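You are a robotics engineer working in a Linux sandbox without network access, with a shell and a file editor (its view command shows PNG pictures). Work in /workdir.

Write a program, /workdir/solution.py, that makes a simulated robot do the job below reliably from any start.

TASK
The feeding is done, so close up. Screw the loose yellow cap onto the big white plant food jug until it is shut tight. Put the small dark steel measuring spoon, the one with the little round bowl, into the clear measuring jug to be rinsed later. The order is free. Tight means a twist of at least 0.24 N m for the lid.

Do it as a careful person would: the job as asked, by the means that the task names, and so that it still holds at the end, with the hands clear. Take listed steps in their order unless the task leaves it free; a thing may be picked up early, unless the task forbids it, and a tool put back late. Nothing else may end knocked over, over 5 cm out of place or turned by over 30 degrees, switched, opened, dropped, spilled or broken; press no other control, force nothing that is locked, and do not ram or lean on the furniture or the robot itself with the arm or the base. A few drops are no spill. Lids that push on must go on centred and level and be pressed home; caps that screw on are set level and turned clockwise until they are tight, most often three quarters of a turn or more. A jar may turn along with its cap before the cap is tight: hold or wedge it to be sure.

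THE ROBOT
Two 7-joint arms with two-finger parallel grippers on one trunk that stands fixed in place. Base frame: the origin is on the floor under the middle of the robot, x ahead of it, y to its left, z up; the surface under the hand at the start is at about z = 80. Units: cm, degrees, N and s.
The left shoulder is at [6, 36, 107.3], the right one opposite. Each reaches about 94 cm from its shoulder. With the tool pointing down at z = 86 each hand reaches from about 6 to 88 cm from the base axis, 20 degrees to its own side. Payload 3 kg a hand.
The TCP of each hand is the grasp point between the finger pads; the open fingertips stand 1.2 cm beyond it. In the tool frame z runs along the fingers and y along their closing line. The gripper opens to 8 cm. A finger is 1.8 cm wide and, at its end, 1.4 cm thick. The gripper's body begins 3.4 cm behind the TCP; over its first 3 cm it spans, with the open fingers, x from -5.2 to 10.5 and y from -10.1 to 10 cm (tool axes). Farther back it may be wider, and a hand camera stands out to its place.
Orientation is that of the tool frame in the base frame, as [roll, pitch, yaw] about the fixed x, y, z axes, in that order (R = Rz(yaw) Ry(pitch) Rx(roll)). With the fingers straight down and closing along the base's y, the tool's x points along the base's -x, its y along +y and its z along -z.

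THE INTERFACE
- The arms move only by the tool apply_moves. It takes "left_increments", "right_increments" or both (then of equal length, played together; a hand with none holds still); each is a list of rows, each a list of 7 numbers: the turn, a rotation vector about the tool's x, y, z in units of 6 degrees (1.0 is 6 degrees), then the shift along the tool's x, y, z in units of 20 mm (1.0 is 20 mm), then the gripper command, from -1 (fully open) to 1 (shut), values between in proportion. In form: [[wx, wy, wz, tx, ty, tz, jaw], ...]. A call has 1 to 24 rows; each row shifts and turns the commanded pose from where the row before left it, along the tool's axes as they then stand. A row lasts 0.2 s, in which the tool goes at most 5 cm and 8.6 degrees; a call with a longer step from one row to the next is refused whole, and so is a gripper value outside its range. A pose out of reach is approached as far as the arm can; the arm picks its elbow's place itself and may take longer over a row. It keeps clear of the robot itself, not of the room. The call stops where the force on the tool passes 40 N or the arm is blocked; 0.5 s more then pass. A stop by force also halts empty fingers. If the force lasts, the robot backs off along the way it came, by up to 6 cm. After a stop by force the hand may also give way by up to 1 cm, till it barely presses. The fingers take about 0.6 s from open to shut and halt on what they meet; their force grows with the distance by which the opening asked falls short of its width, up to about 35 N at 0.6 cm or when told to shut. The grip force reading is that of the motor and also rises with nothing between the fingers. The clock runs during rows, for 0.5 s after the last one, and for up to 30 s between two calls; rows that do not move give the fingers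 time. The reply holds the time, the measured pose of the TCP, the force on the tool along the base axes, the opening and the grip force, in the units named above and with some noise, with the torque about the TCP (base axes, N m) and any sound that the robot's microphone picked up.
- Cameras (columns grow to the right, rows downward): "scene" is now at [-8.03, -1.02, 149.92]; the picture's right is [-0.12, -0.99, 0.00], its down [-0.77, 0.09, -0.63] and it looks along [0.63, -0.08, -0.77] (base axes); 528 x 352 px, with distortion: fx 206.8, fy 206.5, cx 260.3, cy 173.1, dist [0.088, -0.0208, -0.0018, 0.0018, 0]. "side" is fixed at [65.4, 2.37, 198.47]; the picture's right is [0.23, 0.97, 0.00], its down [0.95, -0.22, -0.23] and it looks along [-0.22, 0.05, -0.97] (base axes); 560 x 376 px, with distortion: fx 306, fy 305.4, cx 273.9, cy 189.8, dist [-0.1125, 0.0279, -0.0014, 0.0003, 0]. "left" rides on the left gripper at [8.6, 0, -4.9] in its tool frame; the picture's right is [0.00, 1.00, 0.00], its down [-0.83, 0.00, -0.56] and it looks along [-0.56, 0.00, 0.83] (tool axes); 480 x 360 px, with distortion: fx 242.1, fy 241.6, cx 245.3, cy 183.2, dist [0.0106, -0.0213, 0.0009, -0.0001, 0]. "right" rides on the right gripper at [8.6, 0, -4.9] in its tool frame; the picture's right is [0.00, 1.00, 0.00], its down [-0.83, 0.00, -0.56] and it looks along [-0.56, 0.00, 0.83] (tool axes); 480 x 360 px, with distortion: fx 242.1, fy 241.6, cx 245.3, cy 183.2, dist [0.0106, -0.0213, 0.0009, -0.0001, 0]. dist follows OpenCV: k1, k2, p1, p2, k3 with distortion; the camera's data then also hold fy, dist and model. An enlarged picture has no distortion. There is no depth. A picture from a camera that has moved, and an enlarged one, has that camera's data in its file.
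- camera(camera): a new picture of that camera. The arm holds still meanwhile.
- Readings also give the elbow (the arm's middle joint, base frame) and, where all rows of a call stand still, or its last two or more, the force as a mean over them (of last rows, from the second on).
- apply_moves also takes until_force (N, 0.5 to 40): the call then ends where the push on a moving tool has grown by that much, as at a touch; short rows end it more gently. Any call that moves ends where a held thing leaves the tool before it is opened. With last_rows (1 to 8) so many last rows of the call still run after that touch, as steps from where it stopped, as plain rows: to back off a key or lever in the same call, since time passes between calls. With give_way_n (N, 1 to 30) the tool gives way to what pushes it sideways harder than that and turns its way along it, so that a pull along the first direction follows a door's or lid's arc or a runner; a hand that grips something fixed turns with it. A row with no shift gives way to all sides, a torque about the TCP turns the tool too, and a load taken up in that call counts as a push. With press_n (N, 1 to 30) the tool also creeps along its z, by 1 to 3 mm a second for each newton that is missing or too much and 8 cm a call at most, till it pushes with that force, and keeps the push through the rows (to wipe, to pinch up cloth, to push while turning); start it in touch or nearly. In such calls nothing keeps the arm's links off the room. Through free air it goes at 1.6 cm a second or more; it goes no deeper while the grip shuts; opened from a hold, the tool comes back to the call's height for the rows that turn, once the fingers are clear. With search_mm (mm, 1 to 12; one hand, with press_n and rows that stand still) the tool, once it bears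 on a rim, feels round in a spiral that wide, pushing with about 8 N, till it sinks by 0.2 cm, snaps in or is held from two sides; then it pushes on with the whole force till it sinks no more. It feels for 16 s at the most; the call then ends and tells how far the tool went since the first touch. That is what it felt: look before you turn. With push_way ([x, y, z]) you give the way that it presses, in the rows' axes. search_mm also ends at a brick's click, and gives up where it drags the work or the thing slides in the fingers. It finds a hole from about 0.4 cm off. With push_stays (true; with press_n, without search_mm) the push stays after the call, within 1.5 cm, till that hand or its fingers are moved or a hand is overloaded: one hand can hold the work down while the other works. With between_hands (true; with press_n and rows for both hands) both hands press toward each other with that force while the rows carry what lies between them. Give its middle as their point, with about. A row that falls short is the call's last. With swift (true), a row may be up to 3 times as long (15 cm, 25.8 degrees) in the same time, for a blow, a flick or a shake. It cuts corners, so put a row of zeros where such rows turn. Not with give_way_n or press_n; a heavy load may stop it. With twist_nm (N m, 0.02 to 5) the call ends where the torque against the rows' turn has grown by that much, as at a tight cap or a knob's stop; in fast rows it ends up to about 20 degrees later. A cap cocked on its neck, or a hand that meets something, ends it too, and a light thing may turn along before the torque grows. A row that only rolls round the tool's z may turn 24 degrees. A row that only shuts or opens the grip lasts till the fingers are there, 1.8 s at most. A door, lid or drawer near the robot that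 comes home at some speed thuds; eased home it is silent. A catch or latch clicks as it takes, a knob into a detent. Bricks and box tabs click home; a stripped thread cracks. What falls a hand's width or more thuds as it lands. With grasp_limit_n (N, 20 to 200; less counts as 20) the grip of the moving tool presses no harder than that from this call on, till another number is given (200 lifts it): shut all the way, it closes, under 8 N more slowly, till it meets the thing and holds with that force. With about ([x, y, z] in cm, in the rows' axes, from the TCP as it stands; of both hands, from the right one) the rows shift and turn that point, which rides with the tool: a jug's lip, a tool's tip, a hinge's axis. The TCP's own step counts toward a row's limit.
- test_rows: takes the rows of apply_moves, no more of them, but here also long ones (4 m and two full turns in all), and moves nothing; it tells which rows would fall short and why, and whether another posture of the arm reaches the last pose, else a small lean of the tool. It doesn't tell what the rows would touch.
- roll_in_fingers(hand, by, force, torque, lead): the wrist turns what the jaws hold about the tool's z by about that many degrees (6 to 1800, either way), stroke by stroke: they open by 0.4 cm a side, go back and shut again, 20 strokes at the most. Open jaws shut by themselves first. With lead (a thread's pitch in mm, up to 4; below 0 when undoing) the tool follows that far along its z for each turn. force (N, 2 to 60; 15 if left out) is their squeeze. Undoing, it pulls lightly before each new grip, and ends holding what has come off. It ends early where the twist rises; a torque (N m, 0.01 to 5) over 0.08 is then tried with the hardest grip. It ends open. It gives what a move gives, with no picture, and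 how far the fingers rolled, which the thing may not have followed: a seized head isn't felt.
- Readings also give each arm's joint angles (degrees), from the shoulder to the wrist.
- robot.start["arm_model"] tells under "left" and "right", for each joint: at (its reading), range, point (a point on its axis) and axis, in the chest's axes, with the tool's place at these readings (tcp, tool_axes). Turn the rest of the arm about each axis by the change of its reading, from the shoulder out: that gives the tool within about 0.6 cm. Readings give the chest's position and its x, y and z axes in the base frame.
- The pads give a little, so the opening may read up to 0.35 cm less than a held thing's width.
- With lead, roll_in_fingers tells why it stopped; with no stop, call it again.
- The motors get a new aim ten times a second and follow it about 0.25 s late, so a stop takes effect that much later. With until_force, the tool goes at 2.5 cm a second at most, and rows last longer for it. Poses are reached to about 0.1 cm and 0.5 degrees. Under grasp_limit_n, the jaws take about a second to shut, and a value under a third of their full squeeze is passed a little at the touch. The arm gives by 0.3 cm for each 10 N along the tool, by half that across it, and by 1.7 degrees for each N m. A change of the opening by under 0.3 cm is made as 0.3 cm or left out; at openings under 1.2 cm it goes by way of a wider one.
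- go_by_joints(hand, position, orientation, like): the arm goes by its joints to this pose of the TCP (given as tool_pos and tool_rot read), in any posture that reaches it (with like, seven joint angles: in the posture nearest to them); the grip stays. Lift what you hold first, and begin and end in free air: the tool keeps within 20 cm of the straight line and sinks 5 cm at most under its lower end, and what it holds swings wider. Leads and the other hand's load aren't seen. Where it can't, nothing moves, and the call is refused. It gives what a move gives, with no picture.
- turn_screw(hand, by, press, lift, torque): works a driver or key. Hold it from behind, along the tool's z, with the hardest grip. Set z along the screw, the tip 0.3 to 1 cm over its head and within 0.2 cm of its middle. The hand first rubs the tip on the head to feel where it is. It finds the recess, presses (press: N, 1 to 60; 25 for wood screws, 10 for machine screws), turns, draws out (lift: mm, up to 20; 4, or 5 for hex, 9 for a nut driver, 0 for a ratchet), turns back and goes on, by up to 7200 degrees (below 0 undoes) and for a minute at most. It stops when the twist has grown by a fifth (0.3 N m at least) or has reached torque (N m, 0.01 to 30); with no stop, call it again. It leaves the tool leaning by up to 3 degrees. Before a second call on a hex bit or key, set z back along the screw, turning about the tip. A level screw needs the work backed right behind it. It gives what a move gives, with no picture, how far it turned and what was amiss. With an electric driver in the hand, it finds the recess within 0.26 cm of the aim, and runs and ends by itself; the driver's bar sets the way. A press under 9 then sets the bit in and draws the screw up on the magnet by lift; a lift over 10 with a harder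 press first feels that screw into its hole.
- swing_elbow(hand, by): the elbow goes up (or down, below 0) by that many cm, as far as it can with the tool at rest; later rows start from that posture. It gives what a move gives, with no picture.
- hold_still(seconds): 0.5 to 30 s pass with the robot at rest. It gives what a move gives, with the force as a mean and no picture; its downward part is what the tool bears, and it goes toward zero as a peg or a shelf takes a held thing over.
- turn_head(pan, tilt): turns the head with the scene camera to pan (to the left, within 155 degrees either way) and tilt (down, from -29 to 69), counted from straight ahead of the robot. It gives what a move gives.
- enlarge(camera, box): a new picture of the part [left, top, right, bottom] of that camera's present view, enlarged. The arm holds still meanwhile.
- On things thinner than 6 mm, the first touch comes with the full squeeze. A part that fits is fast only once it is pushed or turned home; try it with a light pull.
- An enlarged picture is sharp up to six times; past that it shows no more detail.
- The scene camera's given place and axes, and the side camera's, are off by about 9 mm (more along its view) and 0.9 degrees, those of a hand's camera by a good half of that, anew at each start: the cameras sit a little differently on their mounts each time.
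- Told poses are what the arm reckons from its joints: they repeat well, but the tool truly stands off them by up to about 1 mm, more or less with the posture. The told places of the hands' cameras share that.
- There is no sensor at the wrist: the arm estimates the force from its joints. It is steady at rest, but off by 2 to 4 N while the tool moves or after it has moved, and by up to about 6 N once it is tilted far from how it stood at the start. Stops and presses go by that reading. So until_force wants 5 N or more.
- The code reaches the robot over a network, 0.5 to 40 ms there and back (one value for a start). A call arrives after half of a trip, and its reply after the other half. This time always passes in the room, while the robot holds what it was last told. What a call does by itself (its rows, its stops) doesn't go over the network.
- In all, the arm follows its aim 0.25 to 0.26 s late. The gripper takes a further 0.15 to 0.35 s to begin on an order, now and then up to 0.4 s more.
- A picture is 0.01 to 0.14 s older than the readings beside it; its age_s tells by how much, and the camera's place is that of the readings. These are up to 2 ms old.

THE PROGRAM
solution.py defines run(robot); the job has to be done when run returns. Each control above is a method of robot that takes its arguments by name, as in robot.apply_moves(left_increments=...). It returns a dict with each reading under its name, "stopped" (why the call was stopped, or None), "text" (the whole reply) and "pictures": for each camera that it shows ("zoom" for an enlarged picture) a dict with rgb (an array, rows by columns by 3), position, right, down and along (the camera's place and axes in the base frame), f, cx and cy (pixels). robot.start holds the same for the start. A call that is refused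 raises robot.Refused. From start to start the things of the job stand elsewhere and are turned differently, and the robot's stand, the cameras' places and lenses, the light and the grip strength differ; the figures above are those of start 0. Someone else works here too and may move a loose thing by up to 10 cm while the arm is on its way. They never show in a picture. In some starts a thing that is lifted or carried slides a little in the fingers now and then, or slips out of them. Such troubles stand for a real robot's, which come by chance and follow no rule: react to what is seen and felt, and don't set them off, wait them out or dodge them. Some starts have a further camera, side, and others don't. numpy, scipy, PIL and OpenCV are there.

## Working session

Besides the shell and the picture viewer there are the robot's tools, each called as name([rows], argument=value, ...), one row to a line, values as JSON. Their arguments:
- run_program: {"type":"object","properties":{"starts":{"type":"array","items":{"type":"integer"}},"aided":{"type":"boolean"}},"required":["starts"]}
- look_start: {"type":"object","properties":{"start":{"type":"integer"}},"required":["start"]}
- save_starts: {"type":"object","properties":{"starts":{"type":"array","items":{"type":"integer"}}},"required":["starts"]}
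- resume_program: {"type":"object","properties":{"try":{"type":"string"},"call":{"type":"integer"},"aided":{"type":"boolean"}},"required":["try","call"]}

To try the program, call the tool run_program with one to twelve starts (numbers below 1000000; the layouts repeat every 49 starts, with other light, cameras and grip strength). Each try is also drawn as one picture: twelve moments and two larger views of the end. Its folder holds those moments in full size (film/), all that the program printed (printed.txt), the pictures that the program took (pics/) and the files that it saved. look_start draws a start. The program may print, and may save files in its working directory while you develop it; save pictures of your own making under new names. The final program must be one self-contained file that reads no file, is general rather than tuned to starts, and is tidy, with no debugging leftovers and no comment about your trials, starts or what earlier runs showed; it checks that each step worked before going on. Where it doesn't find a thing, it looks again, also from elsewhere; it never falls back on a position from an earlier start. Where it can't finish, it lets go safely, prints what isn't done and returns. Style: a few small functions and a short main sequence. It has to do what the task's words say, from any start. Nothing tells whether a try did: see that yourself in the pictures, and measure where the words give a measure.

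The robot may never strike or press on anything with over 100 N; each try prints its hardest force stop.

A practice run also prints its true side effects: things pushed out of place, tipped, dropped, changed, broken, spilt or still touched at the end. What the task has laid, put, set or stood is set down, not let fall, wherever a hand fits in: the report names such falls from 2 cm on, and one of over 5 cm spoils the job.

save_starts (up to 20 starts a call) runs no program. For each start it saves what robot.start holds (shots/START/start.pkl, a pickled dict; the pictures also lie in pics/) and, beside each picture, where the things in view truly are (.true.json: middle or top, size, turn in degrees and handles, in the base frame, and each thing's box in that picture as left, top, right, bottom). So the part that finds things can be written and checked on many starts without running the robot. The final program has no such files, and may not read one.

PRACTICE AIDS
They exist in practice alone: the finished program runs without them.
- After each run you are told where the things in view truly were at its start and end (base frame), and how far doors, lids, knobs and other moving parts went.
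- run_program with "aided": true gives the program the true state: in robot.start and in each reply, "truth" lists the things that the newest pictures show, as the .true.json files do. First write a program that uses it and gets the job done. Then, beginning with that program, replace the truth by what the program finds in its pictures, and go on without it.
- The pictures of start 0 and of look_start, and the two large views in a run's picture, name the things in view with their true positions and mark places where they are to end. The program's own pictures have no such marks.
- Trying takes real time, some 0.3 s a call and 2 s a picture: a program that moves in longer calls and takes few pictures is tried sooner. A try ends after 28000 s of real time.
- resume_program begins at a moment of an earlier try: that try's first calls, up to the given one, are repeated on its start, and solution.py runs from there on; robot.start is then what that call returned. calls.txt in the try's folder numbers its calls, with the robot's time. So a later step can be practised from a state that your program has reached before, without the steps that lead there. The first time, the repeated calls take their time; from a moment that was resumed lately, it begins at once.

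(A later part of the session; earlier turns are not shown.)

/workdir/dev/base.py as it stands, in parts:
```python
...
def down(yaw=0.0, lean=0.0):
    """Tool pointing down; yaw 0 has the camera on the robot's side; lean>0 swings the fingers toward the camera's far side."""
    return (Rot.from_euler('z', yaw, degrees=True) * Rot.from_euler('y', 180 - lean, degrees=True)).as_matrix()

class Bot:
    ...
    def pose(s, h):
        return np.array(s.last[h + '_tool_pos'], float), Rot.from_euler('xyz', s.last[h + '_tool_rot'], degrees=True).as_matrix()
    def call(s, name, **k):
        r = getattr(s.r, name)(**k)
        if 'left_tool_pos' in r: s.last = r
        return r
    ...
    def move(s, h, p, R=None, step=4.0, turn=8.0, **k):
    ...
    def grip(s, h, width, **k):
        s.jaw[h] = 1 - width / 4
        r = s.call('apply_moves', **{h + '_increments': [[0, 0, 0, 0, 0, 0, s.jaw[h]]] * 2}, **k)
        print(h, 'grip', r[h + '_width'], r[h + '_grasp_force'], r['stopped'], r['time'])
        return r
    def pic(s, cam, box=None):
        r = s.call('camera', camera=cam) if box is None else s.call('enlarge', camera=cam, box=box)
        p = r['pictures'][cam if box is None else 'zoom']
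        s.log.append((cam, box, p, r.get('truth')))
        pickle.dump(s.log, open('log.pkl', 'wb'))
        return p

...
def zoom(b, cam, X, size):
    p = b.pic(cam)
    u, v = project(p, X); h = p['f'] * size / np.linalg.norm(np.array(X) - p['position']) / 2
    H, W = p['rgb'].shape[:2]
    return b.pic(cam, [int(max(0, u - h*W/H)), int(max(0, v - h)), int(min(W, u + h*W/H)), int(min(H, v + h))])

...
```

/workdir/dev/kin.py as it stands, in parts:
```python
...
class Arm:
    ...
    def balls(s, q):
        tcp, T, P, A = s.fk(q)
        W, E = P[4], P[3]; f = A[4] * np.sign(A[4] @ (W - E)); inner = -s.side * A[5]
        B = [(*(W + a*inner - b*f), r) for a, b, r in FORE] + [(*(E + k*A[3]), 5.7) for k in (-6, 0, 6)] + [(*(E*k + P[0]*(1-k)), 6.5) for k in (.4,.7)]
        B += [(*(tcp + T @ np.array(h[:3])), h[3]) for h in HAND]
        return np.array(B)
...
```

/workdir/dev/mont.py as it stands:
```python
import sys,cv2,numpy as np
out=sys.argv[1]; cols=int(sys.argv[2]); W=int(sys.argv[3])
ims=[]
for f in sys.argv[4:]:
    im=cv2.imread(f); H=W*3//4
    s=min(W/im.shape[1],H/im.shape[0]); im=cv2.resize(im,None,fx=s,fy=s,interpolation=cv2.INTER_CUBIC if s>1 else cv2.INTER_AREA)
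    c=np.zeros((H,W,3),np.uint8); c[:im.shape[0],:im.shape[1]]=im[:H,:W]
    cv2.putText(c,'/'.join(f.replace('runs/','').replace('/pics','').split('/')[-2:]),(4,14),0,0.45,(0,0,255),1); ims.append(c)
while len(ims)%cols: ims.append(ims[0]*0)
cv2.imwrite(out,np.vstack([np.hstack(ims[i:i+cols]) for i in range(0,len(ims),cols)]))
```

View /workdir/dev/a.png

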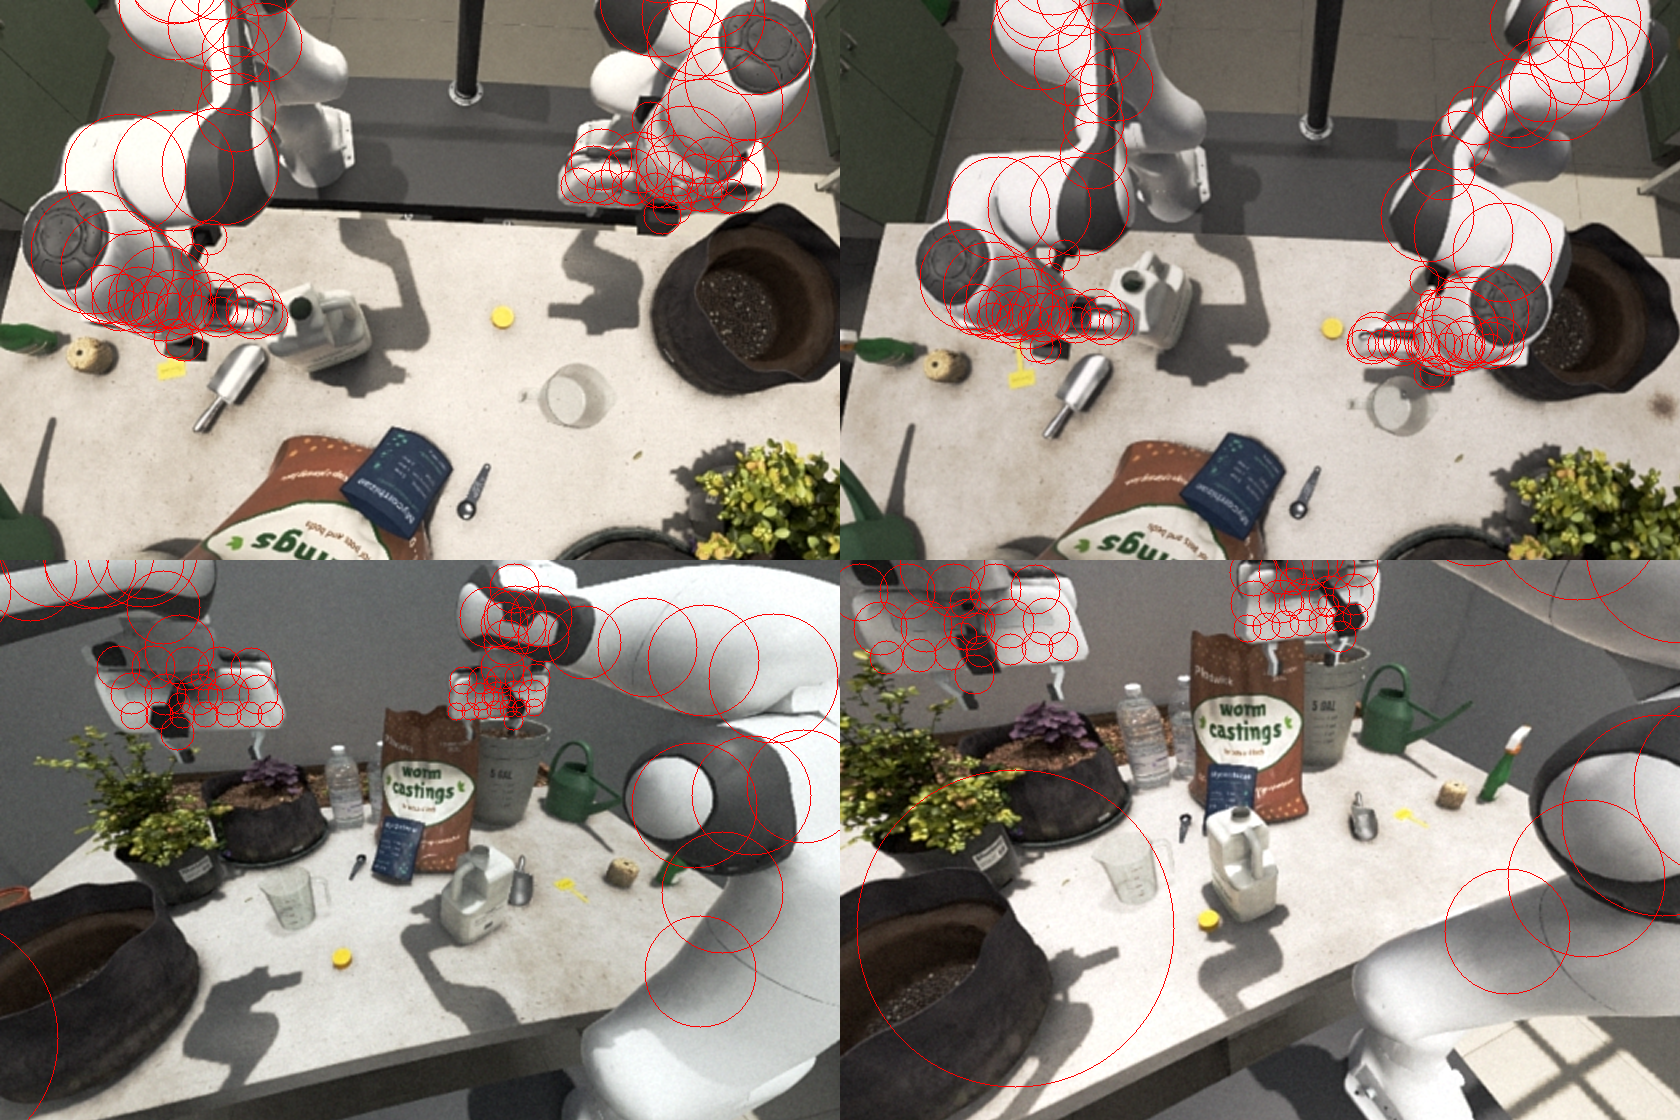

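```bash
cd /workdir; cat > dev/world.py <<'E'
import json,glob,numpy as np
from scipy.spatial.transform import Rotation as Rot
def truth(s):
    th={}
    for f in glob.glob(f'shots/{s}/pics/*.true.json'):
        for t in json.load(open(f))['things']: th[t['name']]=t
    j=np.array(th['plant food jug']['centre'][:2]); m=np.array(th['measuring jug']['centre'][:2])
    return dict(jug=j,jyaw=th['plant food jug']['yaw'],meas=m+[0,1.5],cap=m+[-17.1,-11.5],spoon=m+[18.9,-15.9],shift=m-[62.1,26.5])
def box(P,c,half,R,r=0):
    q=np.abs((P-c)@R)-(np.array(half)-r); return np.linalg.norm(np.maximum(q,0),axis=1)+np.minimum(q.max(1),0)-r
def cyl(P,c,r,top):
    q=np.c_[np.linalg.norm(P[:,:2]-c,axis=1)-r,P[:,2]-top]; return np.linalg.norm(np.maximum(q,0),axis=1)+np.minimum(q.max(1),0)
def Rz(a): return Rot.from_euler('z',a,degrees=True).as_matrix()
def clear(B,t):
    P=B[:,:3]; sh=np.r_[t['shift'],0]
    d=dict(jug=np.minimum(box(P,np.r_[t['jug'],88],[8.5,5.9,16.5],Rz(t['jyaw']),2),cyl(P,t['jug'],2.4,108)),
      meas=np.minimum(cyl(P,t['meas'],6.3,94.7),box(P,np.r_[t['meas']-[0,7],86],[1,3.2,7.7],np.eye(3))),
      pouch=box(P,np.array([75.9,-2.2,85.4])+sh+5*np.array([.857*.68,-.515*.68,.73]),[7.6,2.6,10],Rot.from_euler('xz',[-43,-121],degrees=True).as_matrix(),1),
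      bag=cyl(P,np.array([42.9,63.6])+sh[:2],19,104.6), table=P[:,2]-80)
    return {k:round(float((v-B[:,3]).min()),1) for k,v in d.items()}
E
cat > dev/t3.py <<'E'
import sys,time; sys.path.insert(0,'dev')
from base import *; from kin import *; from world import *
d=pickle.load(open('shots/0/start.pkl','rb')); A={h:Arm(d,h) for h in('left','right')}
for s in range(49):
    t=truth(s); out=[]
    ax=np.array([np.cos(np.radians(-25)),np.sin(np.radians(-25))])
    p=np.r_[t['spoon']-3.5*ax,81.4]
    for h in A:
      best=None
      for lean in (0,8,16):
       for sw in (-40,-20,0,20,40):
        q=A[h].ik(p,down(-25,lean),[20,40,0,60,0,70,0],sw)
        if q is None: continue
        c=clear(A[h].balls(q),t); m=min(c['jug'],c['meas'],c['bag'])
        if best is None or m>best[0]: best=(m,lean,sw,c['jug'],c['meas'],c['pouch'],int(q[3]))
      out.append(best)
    print(s,out)
E
time python3 dev/t3.py
```

```text
0 [(4.8, 0, -20, 7.5, 4.8, -0.1, 68), None]
1 [(4.8, 0, -40, 18.7, 4.8, -0.1, 70), (1.7, 8, -20, 1.7, 1.7, 0.4, 70)]
2 [(4.8, 0, -40, 16.0, 4.8, -0.1, 58), None]
3 [(4.8, 0, -40, 7.2, 4.8, -0.1, 84), (2.7, 16, 40, 4.6, 2.7, 0.8, 38)]
4 [(-0.2, 16, 0, 0.2, -0.2, 0.8, 58), (3.6, 0, -20, 3.6, 3.6, -0.1, 87)]
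5 [(4.8, 0, -40, 5.5, 4.8, -0.1, 78), (1.4, 0, 20, 1.4, 4.8, -0.1, 45)]
6 [(4.8, 0, -40, 8.5, 4.8, -0.1, 78), (4.2, 8, 40, 6.4, 4.2, 0.4, 54)]
7 [(4.8, 0, 0, 4.9, 4.8, -0.1, 86), (-3.7, 16, 20, -3.7, 2.1, 0.8, 40)]
8 [None, (3.5, 0, -40, 4.3, 3.5, -0.1, 73)]
9 [(4.8, 0, -40, 24.5, 4.8, -0.1, 70), (4.4, 0, 0, 4.7, 4.4, -0.1, 63)]
10 [(4.8, 0, -40, 5.8, 4.8, -0.1, 78), (0.9, 0, 20, 0.9, 4.8, -0.1, 45)]
11 [(4.8, 0, -40, 13.0, 4.8, -0.1, 45), (1.0, 16, 40, 1.0, 2.2, 0.8, 52)]
12 [(4.8, 0, -40, 19.6, 4.8, -0.1, 78), (1.8, 8, -20, 2.0, 1.8, 0.4, 56)]
13 [(4.8, 0, -40, 18.0, 4.8, -0.1, 70), (4.2, 0, -20, 5.3, 4.2, -0.1, 62)]
14 [(4.8, 0, -40, 9.0, 4.8, -0.1, 78), (3.4, 8, 20, 3.4, 3.5, 0.4, 55)]
15 [(4.8, 0, 0, 5.2, 4.8, -0.1, 69), None]
16 [(4.8, 0, -40, 9.8, 4.8, -0.1, 78), (2.6, 8, 0, 2.9, 2.6, 0.4, 56)]
17 [(4.8, 0, -40, 9.8, 4.8, -0.1, 70), (4.4, 0, 0, 4.7, 4.4, -0.1, 63)]
18 [(0.3, 16, -40, 3.3, 0.3, 0.8, 55), (4.8, 0, 40, 8.2, 4.8, -0.1, 85)]
19 [(4.8, 0, -40, 6.7, 4.8, -0.1, 67), None]
20 [(4.8, 0, -40, 6.1, 4.8, -0.1, 84), (-0.3, 16, -40, 0.3, -0.3, 0.8, 41)]
21 [(4.8, 0, -40, 8.3, 4.8, -0.1, 45), (-0.3, 8, -40, -0.3, 1.6, 0.4, 42)]
22 [(4.8, 0, -40, 8.4, 4.8, -0.1, 78), (4.2, 8, 40, 6.3, 4.2, 0.4, 54)]
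23 [(4.8, 0, -40, 10.9, 4.8, -0.1, 84), (-1.5, 16, 40, -1.5, 2.7, 0.8, 38)]
24 [(4.8, 0, -40, 13.1, 4.8, -0.1, 70), (3.9, 0, -40, 4.0, 3.9, -0.1, 61)]
25 [(4.8, 0, -40, 11.9, 4.8, -0.1, 78), (2.6, 16, 40, 2.6, 3.6, 0.8, 60)]
26 [(4.8, 0, -40, 9.5, 4.8, -0.1, 78), (4.2, 8, 40, 4.7, 4.2, 0.4, 54)]
27 [(4.8, 0, -40, 15.5, 4.8, -0.1, 78), (1.8, 8, -20, 1.9, 1.8, 0.4, 56)]
28 [(4.8, 0, 0, 5.6, 4.8, -0.1, 80), (1.3, 8, -40, 1.3, 1.6, 0.4, 55)]
29 [(4.8, 0, -20, 6.1, 4.8, -0.1, 46), (-0.2, 8, 0, -0.2, 2.0, 0.4, 44)]
30 [(4.8, 0, -40, 23.4, 4.8, -0.1, 78), (0.8, 8, -20, 0.8, 1.8, 0.4, 56)]
31 [(4.8, 0, -40, 14.7, 4.8, -0.1, 78), (4.3, 0, -20, 6.8, 4.3, -0.1, 46)]
32 [(4.8, 0, -40, 13.9, 4.8, -0.1, 70), (3.7, 16, 40, 3.7, 3.7, 0.8, 72)]
33 [(4.8, 0, -40, 16.5, 4.8, -0.1, 78), (0.6, 16, 20, 0.6, 2.6, 0.8, 61)]
34 [(4.8, 0, -40, 8.2, 4.8, -0.1, 84), (-0.1, 16, 0, -0.1, 1.3, 0.8, 42)]
35 [(4.7, 0, -20, 4.7, 4.8, -0.1, 46), (-0.7, 16, -40, -0.6, -0.7, 0.8, 54)]
36 [(4.8, 0, -40, 5.5, 4.8, -0.1, 78), (4.8, 0, 20, 5.8, 4.8, -0.1, 45)]
37 [(4.8, 0, -40, 7.1, 4.8, -0.1, 58), None]
38 [(4.8, 0, -40, 15.4, 4.8, -0.1, 84), (-4.7, 16, 0, -4.7, 1.3, 0.8, 42)]
39 [(4.8, 0, -40, 13.9, 4.8, -0.1, 70), (3.5, 8, 20, 3.6, 3.5, 0.4, 69)]
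40 [(3.6, 0, 40, 3.6, 4.8, -0.1, 78), (-0.8, 16, -40, -0.8, -0.7, 0.8, 62)]
41 [(4.8, 0, -40, 15.7, 4.8, -0.1, 59), (4.2, 8, 40, 4.5, 4.2, 0.4, 77)]
42 [(3.1, 8, -40, 10.3, 3.1, 0.4, 44), None]
43 [(4.8, 0, 20, 5.5, 4.8, -0.1, 68), None]
44 [(4.8, 0, -40, 8.8, 4.8, -0.1, 78), (1.6, 8, -20, 1.6, 1.8, 0.4, 56)]
45 [(4.8, 0, -40, 10.6, 4.8, -0.1, 70), (4.2, 0, -20, 5.6, 4.2, -0.1, 62)]
46 [(-0.0, 16, -20, -0.0, 0.4, 0.8, 48), (1.0, 8, -40, 1.3, 1.0, 0.4, 69)]
47 [(4.8, 0, -40, 9.5, 4.8, -0.1, 67), None]
48 [None, (0.9, 0, -20, 0.9, 3.5, -0.1, 75)]
real	0m3.054s
user	0m3.219s
sys	0m0.028s
```

```bash
cd /workdir; cat dev/base.py > solution.py; cat >> solution.py <<'E'

def run(robot):
    b = Bot(robot); h='left'
    cap=np.array([45,5.]); neck=np.array([36.4,-15.8])
    b.move('right', [35, -50, 130], down(0))
    b.move(h, [*cap,115], down(0))
    b.move(h, [*cap,90], down(0))
    zoom(b,h,[*cap,82],8)
    b.move(h, [*cap,81.6], down(0), step=2)
    b.grip(h,0)
    b.pic(h)
    b.move(h, [*cap,115], down(0))
    b.move(h, [*neck,115], down(120))
    b.move(h, [*neck,110], down(120))
    b.pic(h)
    b.call('hold_still',seconds=1); print(b.last['text'])
    r=b.move(h, [*neck,105], down(120), step=0.3, until_force=5)
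    print(r['text'])
    zoom(b,'scene',[*neck,107],14)
    for i in range(10):
        r=b.call('apply_moves', left_increments=[[0,0,1,0,0,0,1]]*5+[[0,0,0,0,0,0,1]]*2, press_n=5, twist_nm=0.3)
        print(i, r['stopped'], r['left_tool_pos'], r['left_tool_rot'], r['left_force'], r['left_wrist_torque'], r['left_width'], r['time'])
        if r['stopped']: print(r['text']); break
    zoom(b,'scene',[*neck,107],14)
    print(b.pic('scene') and b.last['truth'])
E
```

```text
(no output)
```

run_program(starts=[11], aided=true)

```text
start 11: the program ran to its end; ended at 42 s after 30 calls; force stops 0; side effects: feed jug/cap is still touched; picture: runs/006_start11/film.png
truly, at the start (base frame, cm): plant food jug middle [36.4, -15.8, 93.4], turned 156.0 degrees; measuring spoon middle [81.0, 0.6, 80.4], turned -25.0 degrees; measuring jug middle [62.1, 16.5, 87.3], turned -90.0 degrees; grow bag rim middle [42.9, 53.6, 99.3]
truly, at the end (base frame, cm): plant food jug middle [36.4, -15.8, 93.4], turned 156.0 degrees; measuring spoon middle [81.0, 0.6, 80.4], turned -25.0 degrees; measuring jug middle [62.1, 16.5, 87.3], turned -90.0 degrees; lid middle [37.2, -13.1, 107.9], turned 75.0 degrees
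ool_pos: [37.24, -13.07, 113.85]
left_tool_rot: [-179.9, 0.0, -74.9]
left_force: [-0.6, -0.3, -1.7]
left_wrist_torque: [0.15, -0.23, 0.08]
left_width: 4.77
left_grasp_force: 30.0
left_joint angles: [-74.9, -98.6, 46.1, 97.2, 95.0, 134.3, 118.6]
left_elbow: [3.4, 3.5, 108.2]
left hand out of reach, approached as far as the arm can: row 4 (row 4: joint 2, 7 at its end (1 is at the shoulder); short by 0.4 cm and 1.0 degrees)
right_tool_pos: [35.0, -49.96, 130.03]
right_tool_rot: [180.0, 0.0, 180.0]
right_force: [-0.2, 0.7, 0.8]
right_wrist_torque: [-0.1, 0.02, 0.14]
right_width: 8.0
right_grasp_force: 0.1
right_joint angles: [-3.0, -40.6, -13.5, 120.4, -8.9, 99.3, -14.8]
right_elbow: [-8.52, -37.21, 136.5]
left joints allow a turn about the tool's z of: [320.0, 0.0]
chest position: [-0.0, 0.01, 107.3]
chest axes: [[1.0, 0.0, 0.0], [0.0, 1.0, 0.0], [0.0, 0.0, 1.0]]
head pan, tilt: [-6.9, 47.9]
0 None [37.24, -13.09, 112.39] [-179.9, 0.2, -104.7] [0.4, -0.4, 1.0] [0.12, -0.1, 0.01] 4.77 23.9
1 None [37.2, -13.07, 111.28] [180.0, 0.3, -134.4] [-0.7, 0.3, -0.4] [-0.06, -0.2, 0.12] 4.77 26.2
2 None [37.2, -13.06, 110.34] [180.0, 0.2, -164.6] [0.1, 1.4, 0.1] [-0.06, -0.1, -0.03] 4.77 28.1
3 None [37.26, -13.07, 109.29] [179.7, 0.1, 165.3] [0.9, 0.8, -0.1] [-0.11, 0.05, 0.0] 4.77 30.0
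4 None [37.26, -13.07, 108.37] [180.0, 0.1, 135.5] [-0.8, -0.1, 4.3] [0.03, -0.07, 0.03] 4.77 31.9
5 None [37.21, -13.09, 108.37] [179.9, -0.1, 105.4] [1.0, 0.2, 4.4] [0.03, 0.11, -0.05] 4.77 33.8
6 None [37.25, -13.05, 108.37] [180.0, -0.3, 75.6] [0.2, -0.6, 6.7] [0.04, -0.07, -0.02] 4.77 36.1
7 None [37.23, -13.07, 108.36] [180.0, -0.2, 45.1] [0.6, 0.8, 3.6] [-0.12, 0.09, 0.03] 4.77 38.0
8 None [37.23, -13.05, 108.36] [179.9, -0.3, 15.3] [2.2, -1.2, 6.0] [0.07, 0.13, -0.03] 4.77 40.0
9 None [37.25, -13.03, 108.37] [-179.7, -0.4, -14.5] [-1.6, 0.5, 4.4] [0.02, -0.09, -0.13] 4.77 41.9
[{'name': 'plant food jug', 'centre': [36.4, -15.8, 93.4], 'size': [17.0, 11.8, 26.8], 'yaw': 156.0, 'tilt': 0, 'foot_top_z': [80.0, 106.8], 'handles': [[30.0, -13.0, 97.1]]}, {'name': 'measuring spoon', 'centre': [81.0, 0.6, 80.4], 'size': [12.2, 3.9, 1.9], 'yaw': -25.0, 'tilt': 10, 'foot_top_z': [78.4, 82.5]}, {'name': 'measuring jug', 'centre': [62.1, 16.5, 87.3], 'size': [17.3, 12.0, 14.5], 'yaw': -90.0, 'tilt': 1, 'foot_top_z': [80.0, 94.7], 'handles': [[62.1, 8.5, 88.0]]}, {'name': 'lid', 'centre': [37.2, -13.1, 107.9], 'size': [4.8, 4.8, 2.2], 'yaw': 75.0, 'tilt': 0, 'foot_top_z': [106.8, 109.0]}]
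```

```bash
cd /workdir; sed -i 's/down(120)/down(40)/g' solution.py; sed -i "s/b.call('hold_still',seconds=1); print(b.last\['text'\])/b.call('hold_still',seconds=1)/; s/^    print(r\['text'\])$/    print(r['stopped'])/; s/    print(b.pic('scene') and b.last\['truth'\])//" solution.py; tail -22 solution.py
```

```text
    cap=np.array([45,5.]); neck=np.array([36.4,-15.8])
    b.move('right', [35, -50, 130], down(0))
    b.move(h, [*cap,115], down(0))
    b.move(h, [*cap,90], down(0))
    zoom(b,h,[*cap,82],8)
    b.move(h, [*cap,81.6], down(0), step=2)
    b.grip(h,0)
    b.pic(h)
    b.move(h, [*cap,115], down(0))
    b.move(h, [*neck,115], down(40))
    b.move(h, [*neck,110], down(40))
    b.pic(h)
    b.call('hold_still',seconds=1)
    r=b.move(h, [*neck,105], down(40), step=0.3, until_force=5)
    print(r['stopped'])
    zoom(b,'scene',[*neck,107],14)
    for i in range(10):
        r=b.call('apply_moves', left_increments=[[0,0,1,0,0,0,1]]*5+[[0,0,0,0,0,0,1]]*2, press_n=5, twist_nm=0.3)
        print(i, r['stopped'], r['left_tool_pos'], r['left_tool_rot'], r['left_force'], r['left_wrist_torque'], r['left_width'], r['time'])
        if r['stopped']: print(r['text']); break
    zoom(b,'scene',[*neck,107],14)
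```

run_program(starts=[11], aided=true)

```text
start 11: the program ran to its end; ended at 38 s after 27 calls; force stops 0; side effects: feed jug/cap is still touched; picture: runs/007_start11/film.png
truly, at the start (base frame, cm): plant food jug middle [36.4, -15.8, 93.4], turned 156.0 degrees; measuring spoon middle [81.0, 0.6, 80.4], turned -25.0 degrees; measuring jug middle [62.1, 16.5, 87.3], turned -90.0 degrees; grow bag rim middle [42.9, 53.6, 99.3]
truly, at the end (base frame, cm): plant food jug middle [36.4, -15.8, 93.4], turned 156.0 degrees; measuring spoon middle [81.0, 0.6, 80.4], turned -25.0 degrees; measuring jug middle [62.1, 16.5, 87.3], turned -90.0 degrees; lid middle [36.4, -15.8, 106.1], turned 47.0 degrees

left at [ 36.45 -15.7  110.04] err [0.05 0.1  0.04] 0.37 J [27.5, 9.3, 34.1, 104.2, -5.9, 67.9, 103.4] F [-0.1, 0.3, 0.2] T [0.07, -0.08, 0.01] t 15.3
STOP stopped in row 12 (left hand): the force on the tool changed by as much as was asked; the commanded pose now lies on the row's line, as far along as the tool got
left at [ 36.4  -15.77 106.83] err [0.   0.03 1.83] 0.3 J [27.9, 10.9, 33.8, 107.1, -6.7, 64.0, 104.4] F [0.6, 1.5, 1.6] T [-0.23, -0.02, 0.08] t 19.8
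stopped in row 12 (left hand): the force on the tool changed by as much as was asked; the commanded pose now lies on the row's line, as far along as the tool got
0 None [36.39, -15.76, 106.79] [180.0, 0.0, -169.8] [-0.2, 1.7, 5.8] [0.04, -0.06, 0.15] 4.77 21.7
1 None [36.42, -15.75, 106.74] [180.0, 0.1, 160.5] [-0.4, 0.6, 4.3] [0.0, -0.13, 0.03] 4.77 23.6
2 None [36.43, -15.74, 106.71] [179.9, 0.1, 130.3] [-2.4, 3.9, 5.5] [-0.03, -0.27, 0.15] 4.77 25.9
3 None [36.43, -15.74, 106.67] [-180.0, 0.1, 100.3] [-0.5, 5.0, 4.0] [-0.13, -0.09, -0.02] 4.77 27.9
4 None [36.43, -15.74, 106.63] [179.9, 0.1, 70.4] [1.9, 4.8, 5.6] [-0.33, 0.02, 0.0] 4.77 29.8
5 None [36.45, -15.74, 106.6] [179.9, 0.1, 40.2] [2.1, -0.8, 4.4] [0.12, -0.09, 0.1] 4.77 31.7
6 None [36.46, -15.75, 106.56] [179.9, 0.1, 10.2] [2.2, 0.3, 4.1] [0.04, -0.02, 0.03] 4.77 33.6
7 None [36.46, -15.76, 106.52] [179.9, 0.0, -19.4] [2.0, -1.9, 3.8] [0.28, -0.21, 0.08] 4.77 35.9
8 stopped in row 5 (left hand): the torque grew by the amount asked; the commanded pose is now the measured one [36.45, -15.77, 106.49] [179.9, 0.0, -43.9] [1.5, -0.1, 1.3] [-0.03, 0.11, -0.16] 4.77 37.6
time: 37.6
left_tool_pos: [36.45, -15.77, 106.49]
left_tool_rot: [179.9, 0.0, -43.9]
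left_force: [1.5, -0.1, 1.3]
left_wrist_torque: [-0.03, 0.11, -0.16]
left_width: 4.77
left_grasp_force: 29.9
left_joint angles: [3.0, 18.4, 62.2, 106.9, -17.8, 65.4, -152.3]
left_elbow: [19.2, 28.0, 136.1]
right_tool_pos: [35.1, -49.89, 130.01]
right_tool_rot: [-180.0, 0.0, -180.0]
right_force: [-0.5, -0.1, -0.3]
right_wrist_torque: [0.17, -0.18, 0.21]
right_width: 8.0
right_grasp_force: 0.1
right_joint angles: [-3.0, -40.5, -13.4, 120.4, -8.8, 99.2, -14.7]
right_elbow: [-8.5, -37.2, 136.49]
left joints allow a turn about the tool's z of: [80.0, -280.0]
chest position: [-0.0, 0.01, 107.3]
chest axes: [[1.0, 0.0, 0.0], [0.0, 1.0, 0.0], [0.0, 0.0, 1.0]]
head pan, tilt: [-6.9, 47.9]
stopped in row 5 (left hand): the torque grew by the amount asked; the commanded pose is now the measured one
```

```bash
cd /workdir; tail -5 runs/007_start11/calls.txt; cat dev/base.py > solution.py; cat >> solution.py <<'E'

def run(robot):
    b = Bot(robot); h='left'; b.jaw[h]=1
    for i in range(4):
        r=robot.hold_still(seconds=1); print('still', r['left_wrist_torque'], r['left_force'], r['left_tool_rot'])
    for i in range(30):
        r=b.call('apply_moves', left_increments=[[0,0,.34,0,0,0,1]]+[[0,0,0,0,0,0,1]]*2)
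        t=r['left_wrist_torque'][2]
        r=b.call('hold_still',seconds=1)
        s=''
        if i%3==2: 
            r=b.call('camera',camera='left'); s=[(x['name'],x['yaw'],x['centre']) for x in r['truth'] if x['name'] in('lid','plant food jug')]
        print(i, r['stopped'], r['left_tool_pos'][2], r['left_tool_rot'][2], r['left_force'][2], t, r['left_wrist_torque'][2], r['left_width'], s, [l for l in r['text'].split('\n') if 'sound' in l or 'hear' in l])
E
```

```text
23 33.6 s apply_moves
24 35.9 s apply_moves
25 37.6 s apply_moves
26 37.6 s camera
27 37.6 s enlarge
```

resume_program(try="runs/007_start11", call=25, aided=true)

```text
start 11: the program crashed; ended at 51 s after 11 calls; force stops 0; side effects: feed jug/cap is still touched; picture: runs/008_start11/film.png
truly, at the start (base frame, cm): plant food jug middle [36.4, -15.8, 93.4], turned 156.0 degrees; measuring spoon middle [81.0, 0.6, 80.4], turned -25.0 degrees; measuring jug middle [62.1, 16.5, 87.3], turned -90.0 degrees; grow bag rim middle [42.9, 53.6, 99.3]
truly, at the end (base frame, cm): plant food jug middle [36.4, -15.8, 93.4], turned 156.0 degrees; measuring spoon middle [81.0, 0.6, 80.4], turned -25.0 degrees; measuring jug middle [62.1, 16.5, 87.3], turned -90.0 degrees; lid middle [36.4, -15.8, 106.1], turned 41.0 degrees
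still [-0.02, 0.11, -0.16] [1.0, 0.1, 1.0] [179.9, 0.1, -43.8]
still [-0.01, 0.1, -0.19] [1.0, 0.0, 1.0] [180.0, 0.1, -43.6]
still [0.0, 0.1, -0.14] [1.0, 0.0, 0.9] [180.0, 0.1, -43.5]
still [-0.02, 0.1, -0.04] [1.0, -0.1, 0.9] [-180.0, 0.1, -43.4]
0 None 106.49 -45.5 0.7 0.48 0.42 4.77  []
1 None 106.49 -47.6 1.1 0.5 0.45 4.77  []
Traceback (most recent call last):
  File "solution.py", line 78, in run
    print(i, r['stopped'], r['left_tool_pos'][2], r['left_tool_rot'][2], r['left_force'][2], t, r['left_wrist_torque'][2], r['left_width'], s, [l for l in r['text'].split('\n') if 'sound' in l or 'hear' in l])
                           ~^^^^^^^^^^^^^^^^^
KeyError: 'left_tool_pos'
```

```bash
cd /workdir; sed -i "s/r=b.call('camera',camera='left'); s=\[(x\['name'\],x\['yaw'\],x\['centre'\]) for x in r\['truth'\]/s=[(x['name'],x['yaw'],x['centre']) for x in b.call('camera',camera='left')['truth']/; s/range(30)/range(15)/" solution.py; tail -8 solution.py
```

```text
    for i in range(15):
        r=b.call('apply_moves', left_increments=[[0,0,.34,0,0,0,1]]+[[0,0,0,0,0,0,1]]*2)
        t=r['left_wrist_torque'][2]
        r=b.call('hold_still',seconds=1)
        s=''
        if i%3==2: 
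            s=[(x['name'],x['yaw'],x['centre']) for x in b.call('camera',camera='left')['truth'] if x['name'] in('lid','plant food jug')]
        print(i, r['stopped'], r['left_tool_pos'][2], r['left_tool_rot'][2], r['left_force'][2], t, r['left_wrist_torque'][2], r['left_width'], s, [l for l in r['text'].split('\n') if 'sound' in l or 'hear' in l])
```

resume_program(try="runs/007_start11", call=25, aided=true)

```text
start 11: the program ran to its end; ended at 83 s after 39 calls; force stops 0; side effects: feed jug/cap is still touched; picture: runs/009_start11/film.png
truly, at the start (base frame, cm): plant food jug middle [36.4, -15.8, 93.4], turned 156.0 degrees; measuring spoon middle [81.0, 0.6, 80.4], turned -25.0 degrees; measuring jug middle [62.1, 16.5, 87.3], turned -90.0 degrees; grow bag rim middle [42.9, 53.6, 99.3]
truly, at the end (base frame, cm): plant food jug middle [36.5, -15.8, 93.4], turned 142.0 degrees; measuring spoon middle [81.0, 0.6, 80.4], turned -25.0 degrees; measuring jug middle [62.1, 16.5, 87.3], turned -90.0 degrees; lid middle [36.5, -15.8, 106.0], turned 26.0 degrees; mycorrhizae pouch middle [75.9, -12.2, 85.4], turned -121.0 degrees
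still [-0.02, 0.11, -0.16] [1.0, 0.1, 1.0] [179.9, 0.1, -43.8]
still [-0.01, 0.1, -0.19] [1.0, 0.0, 1.0] [180.0, 0.1, -43.6]
still [0.0, 0.1, -0.14] [1.0, 0.0, 0.9] [180.0, 0.1, -43.5]
still [-0.02, 0.1, -0.04] [1.0, -0.1, 0.9] [-180.0, 0.1, -43.4]
0 None 106.49 -45.5 0.7 0.48 0.42 4.77  []
1 None 106.49 -47.6 1.1 0.5 0.45 4.77  []
2 None 106.49 -49.7 1.1 0.47 0.41 4.77 [('plant food jug', 156.0, [36.4, -15.8, 93.4]), ('lid', 41.0, [36.4, -15.8, 106.1])] []
3 None 106.49 -51.4 0.3 0.93 0.87 4.77  []
4 None 106.49 -53.4 -0.1 0.94 0.93 4.75  []
5 None 106.49 -56.2 1.1 0.73 0.69 4.74 [('plant food jug', 156.0, [36.4, -15.8, 93.4]), ('lid', 40.0, [36.4, -15.8, 106.0])] []
6 None 106.49 -57.9 0.2 0.81 0.8 4.72  []
7 None 106.52 -60.1 0.0 0.64 0.58 4.7  []
8 None 106.52 -62.1 -1.0 0.71 0.67 4.7 [('plant food jug', 154.0, [36.4, -15.8, 93.4]), ('lid', 37.0, [36.4, -15.8, 106.0])] []
9 None 106.51 -64.0 -1.4 0.86 0.81 4.7  []
10 None 106.49 -66.6 -1.0 0.4 0.36 4.7  []
11 None 106.49 -68.0 -1.4 0.75 0.7 4.7 [('plant food jug', 148.0, [36.3, -15.8, 93.4]), ('lid', 32.0, [36.3, -15.8, 106.0])] []
12 None 106.52 -70.2 -0.9 0.72 0.68 4.7  []
13 None 106.52 -72.0 -1.1 0.8 0.83 4.72  []
14 None 106.51 -74.8 -1.7 0.34 0.31 4.72 [('plant food jug', 142.0, [36.5, -15.8, 93.4]), ('lid', 26.0, [36.5, -15.8, 106.0])] []
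```

```bash
cd /workdir; cat dev/base.py > solution.py; cat >> solution.py <<'E'

def run(robot):
    b = Bot(robot); h='left'; b.jaw[h]=1
    for i in range(14):
        r=b.call('apply_moves', left_increments=[[0,0,.5,0,0,0,1]]+[[0,0,0,0,0,0,1]]*2, press_n=25)
        s=[(x['name'],x['yaw'],x['centre']) for x in b.call('camera',camera='left')['truth'] if x['name'] in('lid','plant food jug')] if i%2 else ''
        print(i, r['stopped'], r['left_tool_pos'][2], r['left_tool_rot'][2], r['left_force'][2], r['left_wrist_torque'][2], r['left_width'], s, [l for l in r['text'].split('\n') if 'sound' in l or 'hear' in l or 'crack' in l])
E
```

```text
(no output)
```

resume_program(try="runs/007_start11", call=25, aided=true)

```text
start 11: the program ran to its end; ended at 53 s after 21 calls; force stops 0; side effects: feed jug/cap is still touched; picture: runs/010_start11/film.png
truly, at the start (base frame, cm): plant food jug middle [36.4, -15.8, 93.4], turned 156.0 degrees; measuring spoon middle [81.0, 0.6, 80.4], turned -25.0 degrees; measuring jug middle [62.1, 16.5, 87.3], turned -90.0 degrees; grow bag rim middle [42.9, 53.6, 99.3]
truly, at the end (base frame, cm): plant food jug middle [36.4, -15.9, 93.4], turned 129.0 degrees; measuring spoon middle [81.0, 0.6, 80.4], turned -25.0 degrees; measuring jug middle [62.1, 16.5, 87.3], turned -90.0 degrees; lid middle [36.4, -15.9, 106.0], turned 13.0 degrees
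0 None 106.48 -45.5 25.7 0.5 4.77  []
1 None 106.47 -48.5 26.1 0.54 4.77 [('plant food jug', 156.0, [36.4, -15.8, 93.4]), ('lid', 42.0, [36.4, -15.8, 106.0])] []
2 None 106.44 -51.4 23.8 0.6 4.77  []
3 None 106.34 -54.3 23.6 0.62 4.74 [('plant food jug', 156.0, [36.4, -15.8, 93.4]), ('lid', 40.0, [36.4, -15.8, 106.0])] []
4 None 106.29 -56.6 24.7 1.1 4.72  []
5 None 106.3 -60.3 24.9 0.66 4.72 [('plant food jug', 152.0, [36.5, -15.8, 93.4]), ('lid', 36.0, [36.5, -15.8, 106.0])] []
6 None 106.3 -63.3 24.2 0.59 4.72  []
7 None 106.31 -66.2 25.8 0.59 4.72 [('plant food jug', 147.0, [36.5, -15.9, 93.4]), ('lid', 30.0, [36.5, -15.9, 106.0])] []
8 None 106.31 -69.2 25.6 0.55 4.72  []
9 None 106.32 -72.0 25.4 0.56 4.72 [('plant food jug', 141.0, [36.4, -16.0, 93.4]), ('lid', 25.0, [36.4, -16.0, 106.0])] []
10 None 106.32 -74.9 23.3 0.71 4.7  []
11 None 106.31 -77.6 23.2 0.86 4.7 [('plant food jug', 136.0, [36.4, -16.0, 93.4]), ('lid', 19.0, [36.4, -16.0, 106.0])] []
12 None 106.3 -81.1 25.2 0.69 4.7  []
13 None 106.3 -84.0 24.0 0.76 4.7 [('plant food jug', 129.0, [36.4, -15.9, 93.4]), ('lid', 13.0, [36.4, -15.9, 106.0])] []
```

```bash
cd /workdir; head -18 runs/007_start11/calls.txt | tail -6; cat dev/base.py > solution.py; cat >> solution.py <<'E'

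def run(robot):
    b = Bot(robot); h='left'; b.jaw[h]=1
    for i in range(2):
        r=b.call('roll_in_fingers', hand='left', by=720, force=30, torque=0.45, lead=4)
        print('\n'.join(l for l in r['text'].split('\n') if not l.startswith(('right','chest'))))
        print([(x['name'],x['yaw'],x['centre']) for x in b.call('camera',camera='left')['truth'] if x['name'] in('lid','plant food jug')])
E
```

```text
13 16.8 s hold_still
14 19.8 s apply_moves
15 19.8 s camera
16 19.8 s enlarge
17 21.7 s apply_moves
18 23.6 s apply_moves
```

resume_program(try="runs/007_start11", call=16, aided=true)

```text
start 11: the program ran to its end; ended at 50 s after 4 calls; force stops 0; side effects: none; picture: runs/011_start11/film.png
truly, at the start (base frame, cm): plant food jug middle [36.4, -15.8, 93.4], turned 156.0 degrees; measuring spoon middle [81.0, 0.6, 80.4], turned -25.0 degrees; measuring jug middle [62.1, 16.5, 87.3], turned -90.0 degrees; grow bag rim middle [42.9, 53.6, 99.3]
truly, at the end (base frame, cm): plant food jug middle [36.4, -15.8, 93.4], turned 149.0 degrees; measuring spoon middle [81.0, 0.6, 80.4], turned -25.0 degrees; measuring jug middle [62.1, 16.5, 87.3], turned -90.0 degrees; lid middle [36.4, -15.8, 106.1], turned 34.0 degrees
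time: 37.5
left_tool_pos: [36.42, -15.74, 106.49]
left_tool_rot: [-180.0, 0.0, 1.2]
left_force: [0.1, -1.2, -0.7]
left_mean force: [0.19, -0.97, -0.63]
left_wrist_torque: [0.12, -0.14, -0.08]
left_width: 7.25
left_grasp_force: 0.0
left_joint angles: [9.8, 15.0, 54.0, 107.3, -13.5, 64.4, -110.1]
left_elbow: [17.59, 27.2, 136.59]
head pan, tilt: [-6.9, 47.9]
fingers rolled: 269.0
strokes: 3
stopped: the twist at the wrist rose to the torque asked for
[('plant food jug', 153.0, [36.4, -15.8, 93.4]), ('lid', 40.0, [36.4, -15.8, 106.1])]
time: 49.8
left_tool_pos: [36.41, -15.71, 106.47]
left_tool_rot: [-179.9, -0.1, -7.6]
left_force: [1.1, -0.6, 0.1]
left_mean force: [1.39, -0.8, 0.02]
left_wrist_torque: [0.08, 0.04, -0.02]
left_width: 7.23
left_grasp_force: 0.1
left_joint angles: [8.8, 15.3, 55.0, 107.3, -14.0, 64.4, -118.6]
left_elbow: [17.7, 27.31, 136.5]
head pan, tilt: [-6.9, 47.9]
fingers rolled: 2.0
strokes: 2
stopped: the twist at the wrist rose to the torque asked for
[('plant food jug', 149.0, [36.4, -15.8, 93.4]), ('lid', 34.0, [36.4, -15.8, 106.1])]
```

```bash
cd /workdir; cat dev/base.py > solution.py; cat >> solution.py <<'E'

def run(robot):
    b = Bot(robot); h='left'
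    sp=np.array([81,0.6]); ax=np.array([np.cos(np.radians(-25)),np.sin(np.radians(-25))]); mj=np.array([62.1,18.0])
    b.move('right', [35, -50, 130], down(0))
    g=sp-3.8*ax
    b.grip(h,4)
    b.move(h, [*g,105], down(-25,8))
    b.move(h, [*g,88], down(-25,8))
    zoom(b,h,[*sp,81],14)
    r=b.move(h, [*g,80.5], down(-25,8), step=0.4, until_force=5)
    zoom(b,'scene',[*sp,84],28)
    p,R=b.pose(h)
    b.move(h, p+[0,0,0.12], R)
    b.grip(h,0)
    b.pic(h)
    b.move(h, [*g,90], down(-25,8), step=1)
    b.pic(h)
    zoom(b,'scene',[*sp,90],28)
    b.move(h, [*g,108], down(-25,0))
    print([x for x in b.last['truth'] if 'spoon' in x['name']])
    b.move(h, [mj[0]-2,mj[1],110], down(0,-60))
    b.pic(h)
    b.move(h, [mj[0]-2,mj[1],96.5], down(0,-60), step=0.5, until_force=5)
    b.pic(h)
    zoom(b,'scene',[*mj,92],32)
    print([x for x in b.call('camera',camera='scene')['truth'] if 'spoon' in x['name']])
    r=b.grip(h,3); print(r['text'][-400:])
    b.move(h, [mj[0]-2,mj[1],110], down(0,-60))
    zoom(b,'scene',[*mj,88],25)
    print([x for x in b.call('camera',camera='scene')['truth'] if 'spoon' in x['name']])
E
```

```text
(no output)
```

run_program(starts=[11], aided=true)

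```text
start 11: the program ran to its end; ended at 32 s after 30 calls; force stops 0; side effects: none; picture: runs/012_start11/film.png
truly, at the start (base frame, cm): plant food jug middle [36.4, -15.8, 93.4], turned 156.0 degrees; measuring spoon middle [81.0, 0.6, 80.4], turned -25.0 degrees; measuring jug middle [62.1, 16.5, 87.3], turned -90.0 degrees; grow bag rim middle [42.9, 53.6, 99.3]
truly, at the end (base frame, cm): plant food jug middle [36.4, -15.8, 93.4], turned 156.0 degrees; measuring spoon middle [59.3, 13.1, 80.4], turned 11.0 degrees; measuring jug middle [59.7, 18.4, 87.3], turned -80.0 degrees; lid middle [45.0, 5.0, 81.1], turned -90.0 degrees; dry leaf middle [72.6, 33.9, 80.2], turned -48.0 degrees; dry leaf middle [59.6, 38.3, 80.1], turned -10.0 degrees; grow bag rim middle [42.9, 53.6, 99.3]; mycorrhizae pouch middle [75.9, -12.2, 85.4], turned -121.0 degrees; pouch top middle [81.9, -15.8, 92.7]; blueberry plant middle [85.1, 52.1, 106.0], turned -90.0 degrees
[19.7, 45.4, 9.9, 56.4, -7.6, 70.7, 3.2] F [-0.4, -0.5, -1.9] T [0.13, -0.08, 0.05] t 6.3
left at [77.67  2.23 88.15] err [0.11 0.02 0.15] 0.2 J [19.6, 53.6, 8.7, 66.9, -8.7, 51.9, 4.2] F [-1.0, 0.5, -2.6] T [0.09, -0.23, 0.05] t 7.8
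STOP stopped in row 19 (left hand): the force on the tool changed by as much as was asked; the commanded pose now lies on the row's line, as far along as the tool got
left at [77.45  2.29 81.34] err [-0.11  0.08  0.84] 0.1 J [20.0, 59.7, 7.9, 66.2, -9.2, 46.6, 4.5] F [1.2, -1.5, 1.4] T [0.22, 0.03, -0.01] t 12.2
left at [77.58  2.28 81.45] err [ 0.13 -0.01 -0.01] 0.0 J [20.0, 59.8, 8.0, 65.8, -9.1, 46.8, 4.4] F [0.1, -1.5, -0.1] T [0.17, -0.06, -0.05] t 13.0
left grip 1.86 29.8 None 14.3
left at [77.5   2.18 89.99] err [-0.06 -0.03 -0.01] 0.37 J [19.6, 52.1, 8.7, 66.6, -8.2, 54.2, 4.0] F [0.0, 0.6, -1.7] T [0.01, -0.01, -0.13] t 16.6
left at [ 77.44   2.2  104.6 ] err [-0.12 -0.01 -3.4 ] 1.51 J [22.9, 60.7, 8.3, 27.6, -7.3, 90.4, 1.7] F [1.7, 0.4, -0.4] T [0.08, 0.07, 0.04] t 18.3
[{'name': 'measuring spoon', 'centre': [80.7, 0.6, 103.2], 'size': [12.2, 3.9, 1.9], 'yaw': -25.0, 'tilt': 4, 'foot_top_z': [101.8, 104.5]}]
left at [ 76.     3.45 104.86] err [ 15.9  -14.55  -5.14] 61.03 J [22.4, 60.9, 8.3, 25.9, -6.3, 96.3, 2.9] F [0.8, 0.3, -0.1] T [-0.07, 0.02, 0.03] t 19.0
STOP stopped in row 23 (left hand): the force on the tool changed by as much as was asked; the commanded pose now lies on the row's line, as far along as the tool got
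left at [60.49 17.56 96.74] err [ 0.39 -0.44  0.24] 1.45 J [11.1, 54.8, 3.9, 53.5, 12.7, 128.5, 17.1] F [1.7, 3.4, -0.8] T [-0.27, 0.12, 0.35] t 29.5
[{'name': 'measuring spoon', 'centre': [62.9, 17.4, 94.3], 'size': [12.2, 3.9, 1.9], 'yaw': -1.0, 'tilt': 10, 'foot_top_z': [92.3, 96.3]}]
left grip 3.02 0.1 None 30.9
.03, 0.42]
right_wrist_torque: [-0.15, -0.09, 0.18]
right_width: 8.0
right_grasp_force: 0.1
right_joint angles: [-3.0, -40.6, -13.5, 120.4, -8.9, 99.3, -14.8]
right_elbow: [-8.51, -37.21, 136.49]
left joints allow a turn about the tool's z of: [250.0, -110.0]
chest position: [-0.0, 0.01, 107.3]
chest axes: [[1.0, 0.0, 0.0], [0.0, 1.0, 0.0], [0.0, 0.0, 1.0]]
head pan, tilt: [-6.9, 47.9]
heard: thud
left at [ 60.04  18.   109.01] err [-0.06  0.   -0.99] 0.29 J [8.2, 60.6, 12.7, 26.7, 13.4, 150.0, 28.8] F [1.9, 1.9, -3.2] T [-0.06, 0.18, 0.23] t 32.5
[{'name': 'measuring spoon', 'centre': [59.3, 13.1, 80.4], 'size': [12.2, 3.9, 1.9], 'yaw': 11.0, 'tilt': 10, 'foot_top_z': [78.4, 82.4]}]
```

```bash
cd /workdir; ls runs/012_start11/pics/*.png | grep -v 000_ | tr '\n' ' '; python3 dev/mont.py dev/a.png 4 420 $(ls runs/012_start11/pics/*.png | grep -v 000_ | grep -v scene)
```

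```text
runs/012_start11/pics/006_left.png runs/012_start11/pics/007_zoom.png runs/012_start11/pics/010_scene.png runs/012_start11/pics/011_zoom.png runs/012_start11/pics/014_left.png runs/012_start11/pics/016_left.png runs/012_start11/pics/017_scene.png runs/012_start11/pics/018_zoom.png runs/012_start11/pics/021_left.png runs/012_start11/pics/026_left.png runs/012_start11/pics/027_scene.png runs/012_start11/pics/028_zoom.png runs/012_start11/pics/029_scene.png runs/012_start11/pics/032_scene.png runs/012_start11/pics/033_zoom.png runs/012_start11/pics/034_scene.png 
```

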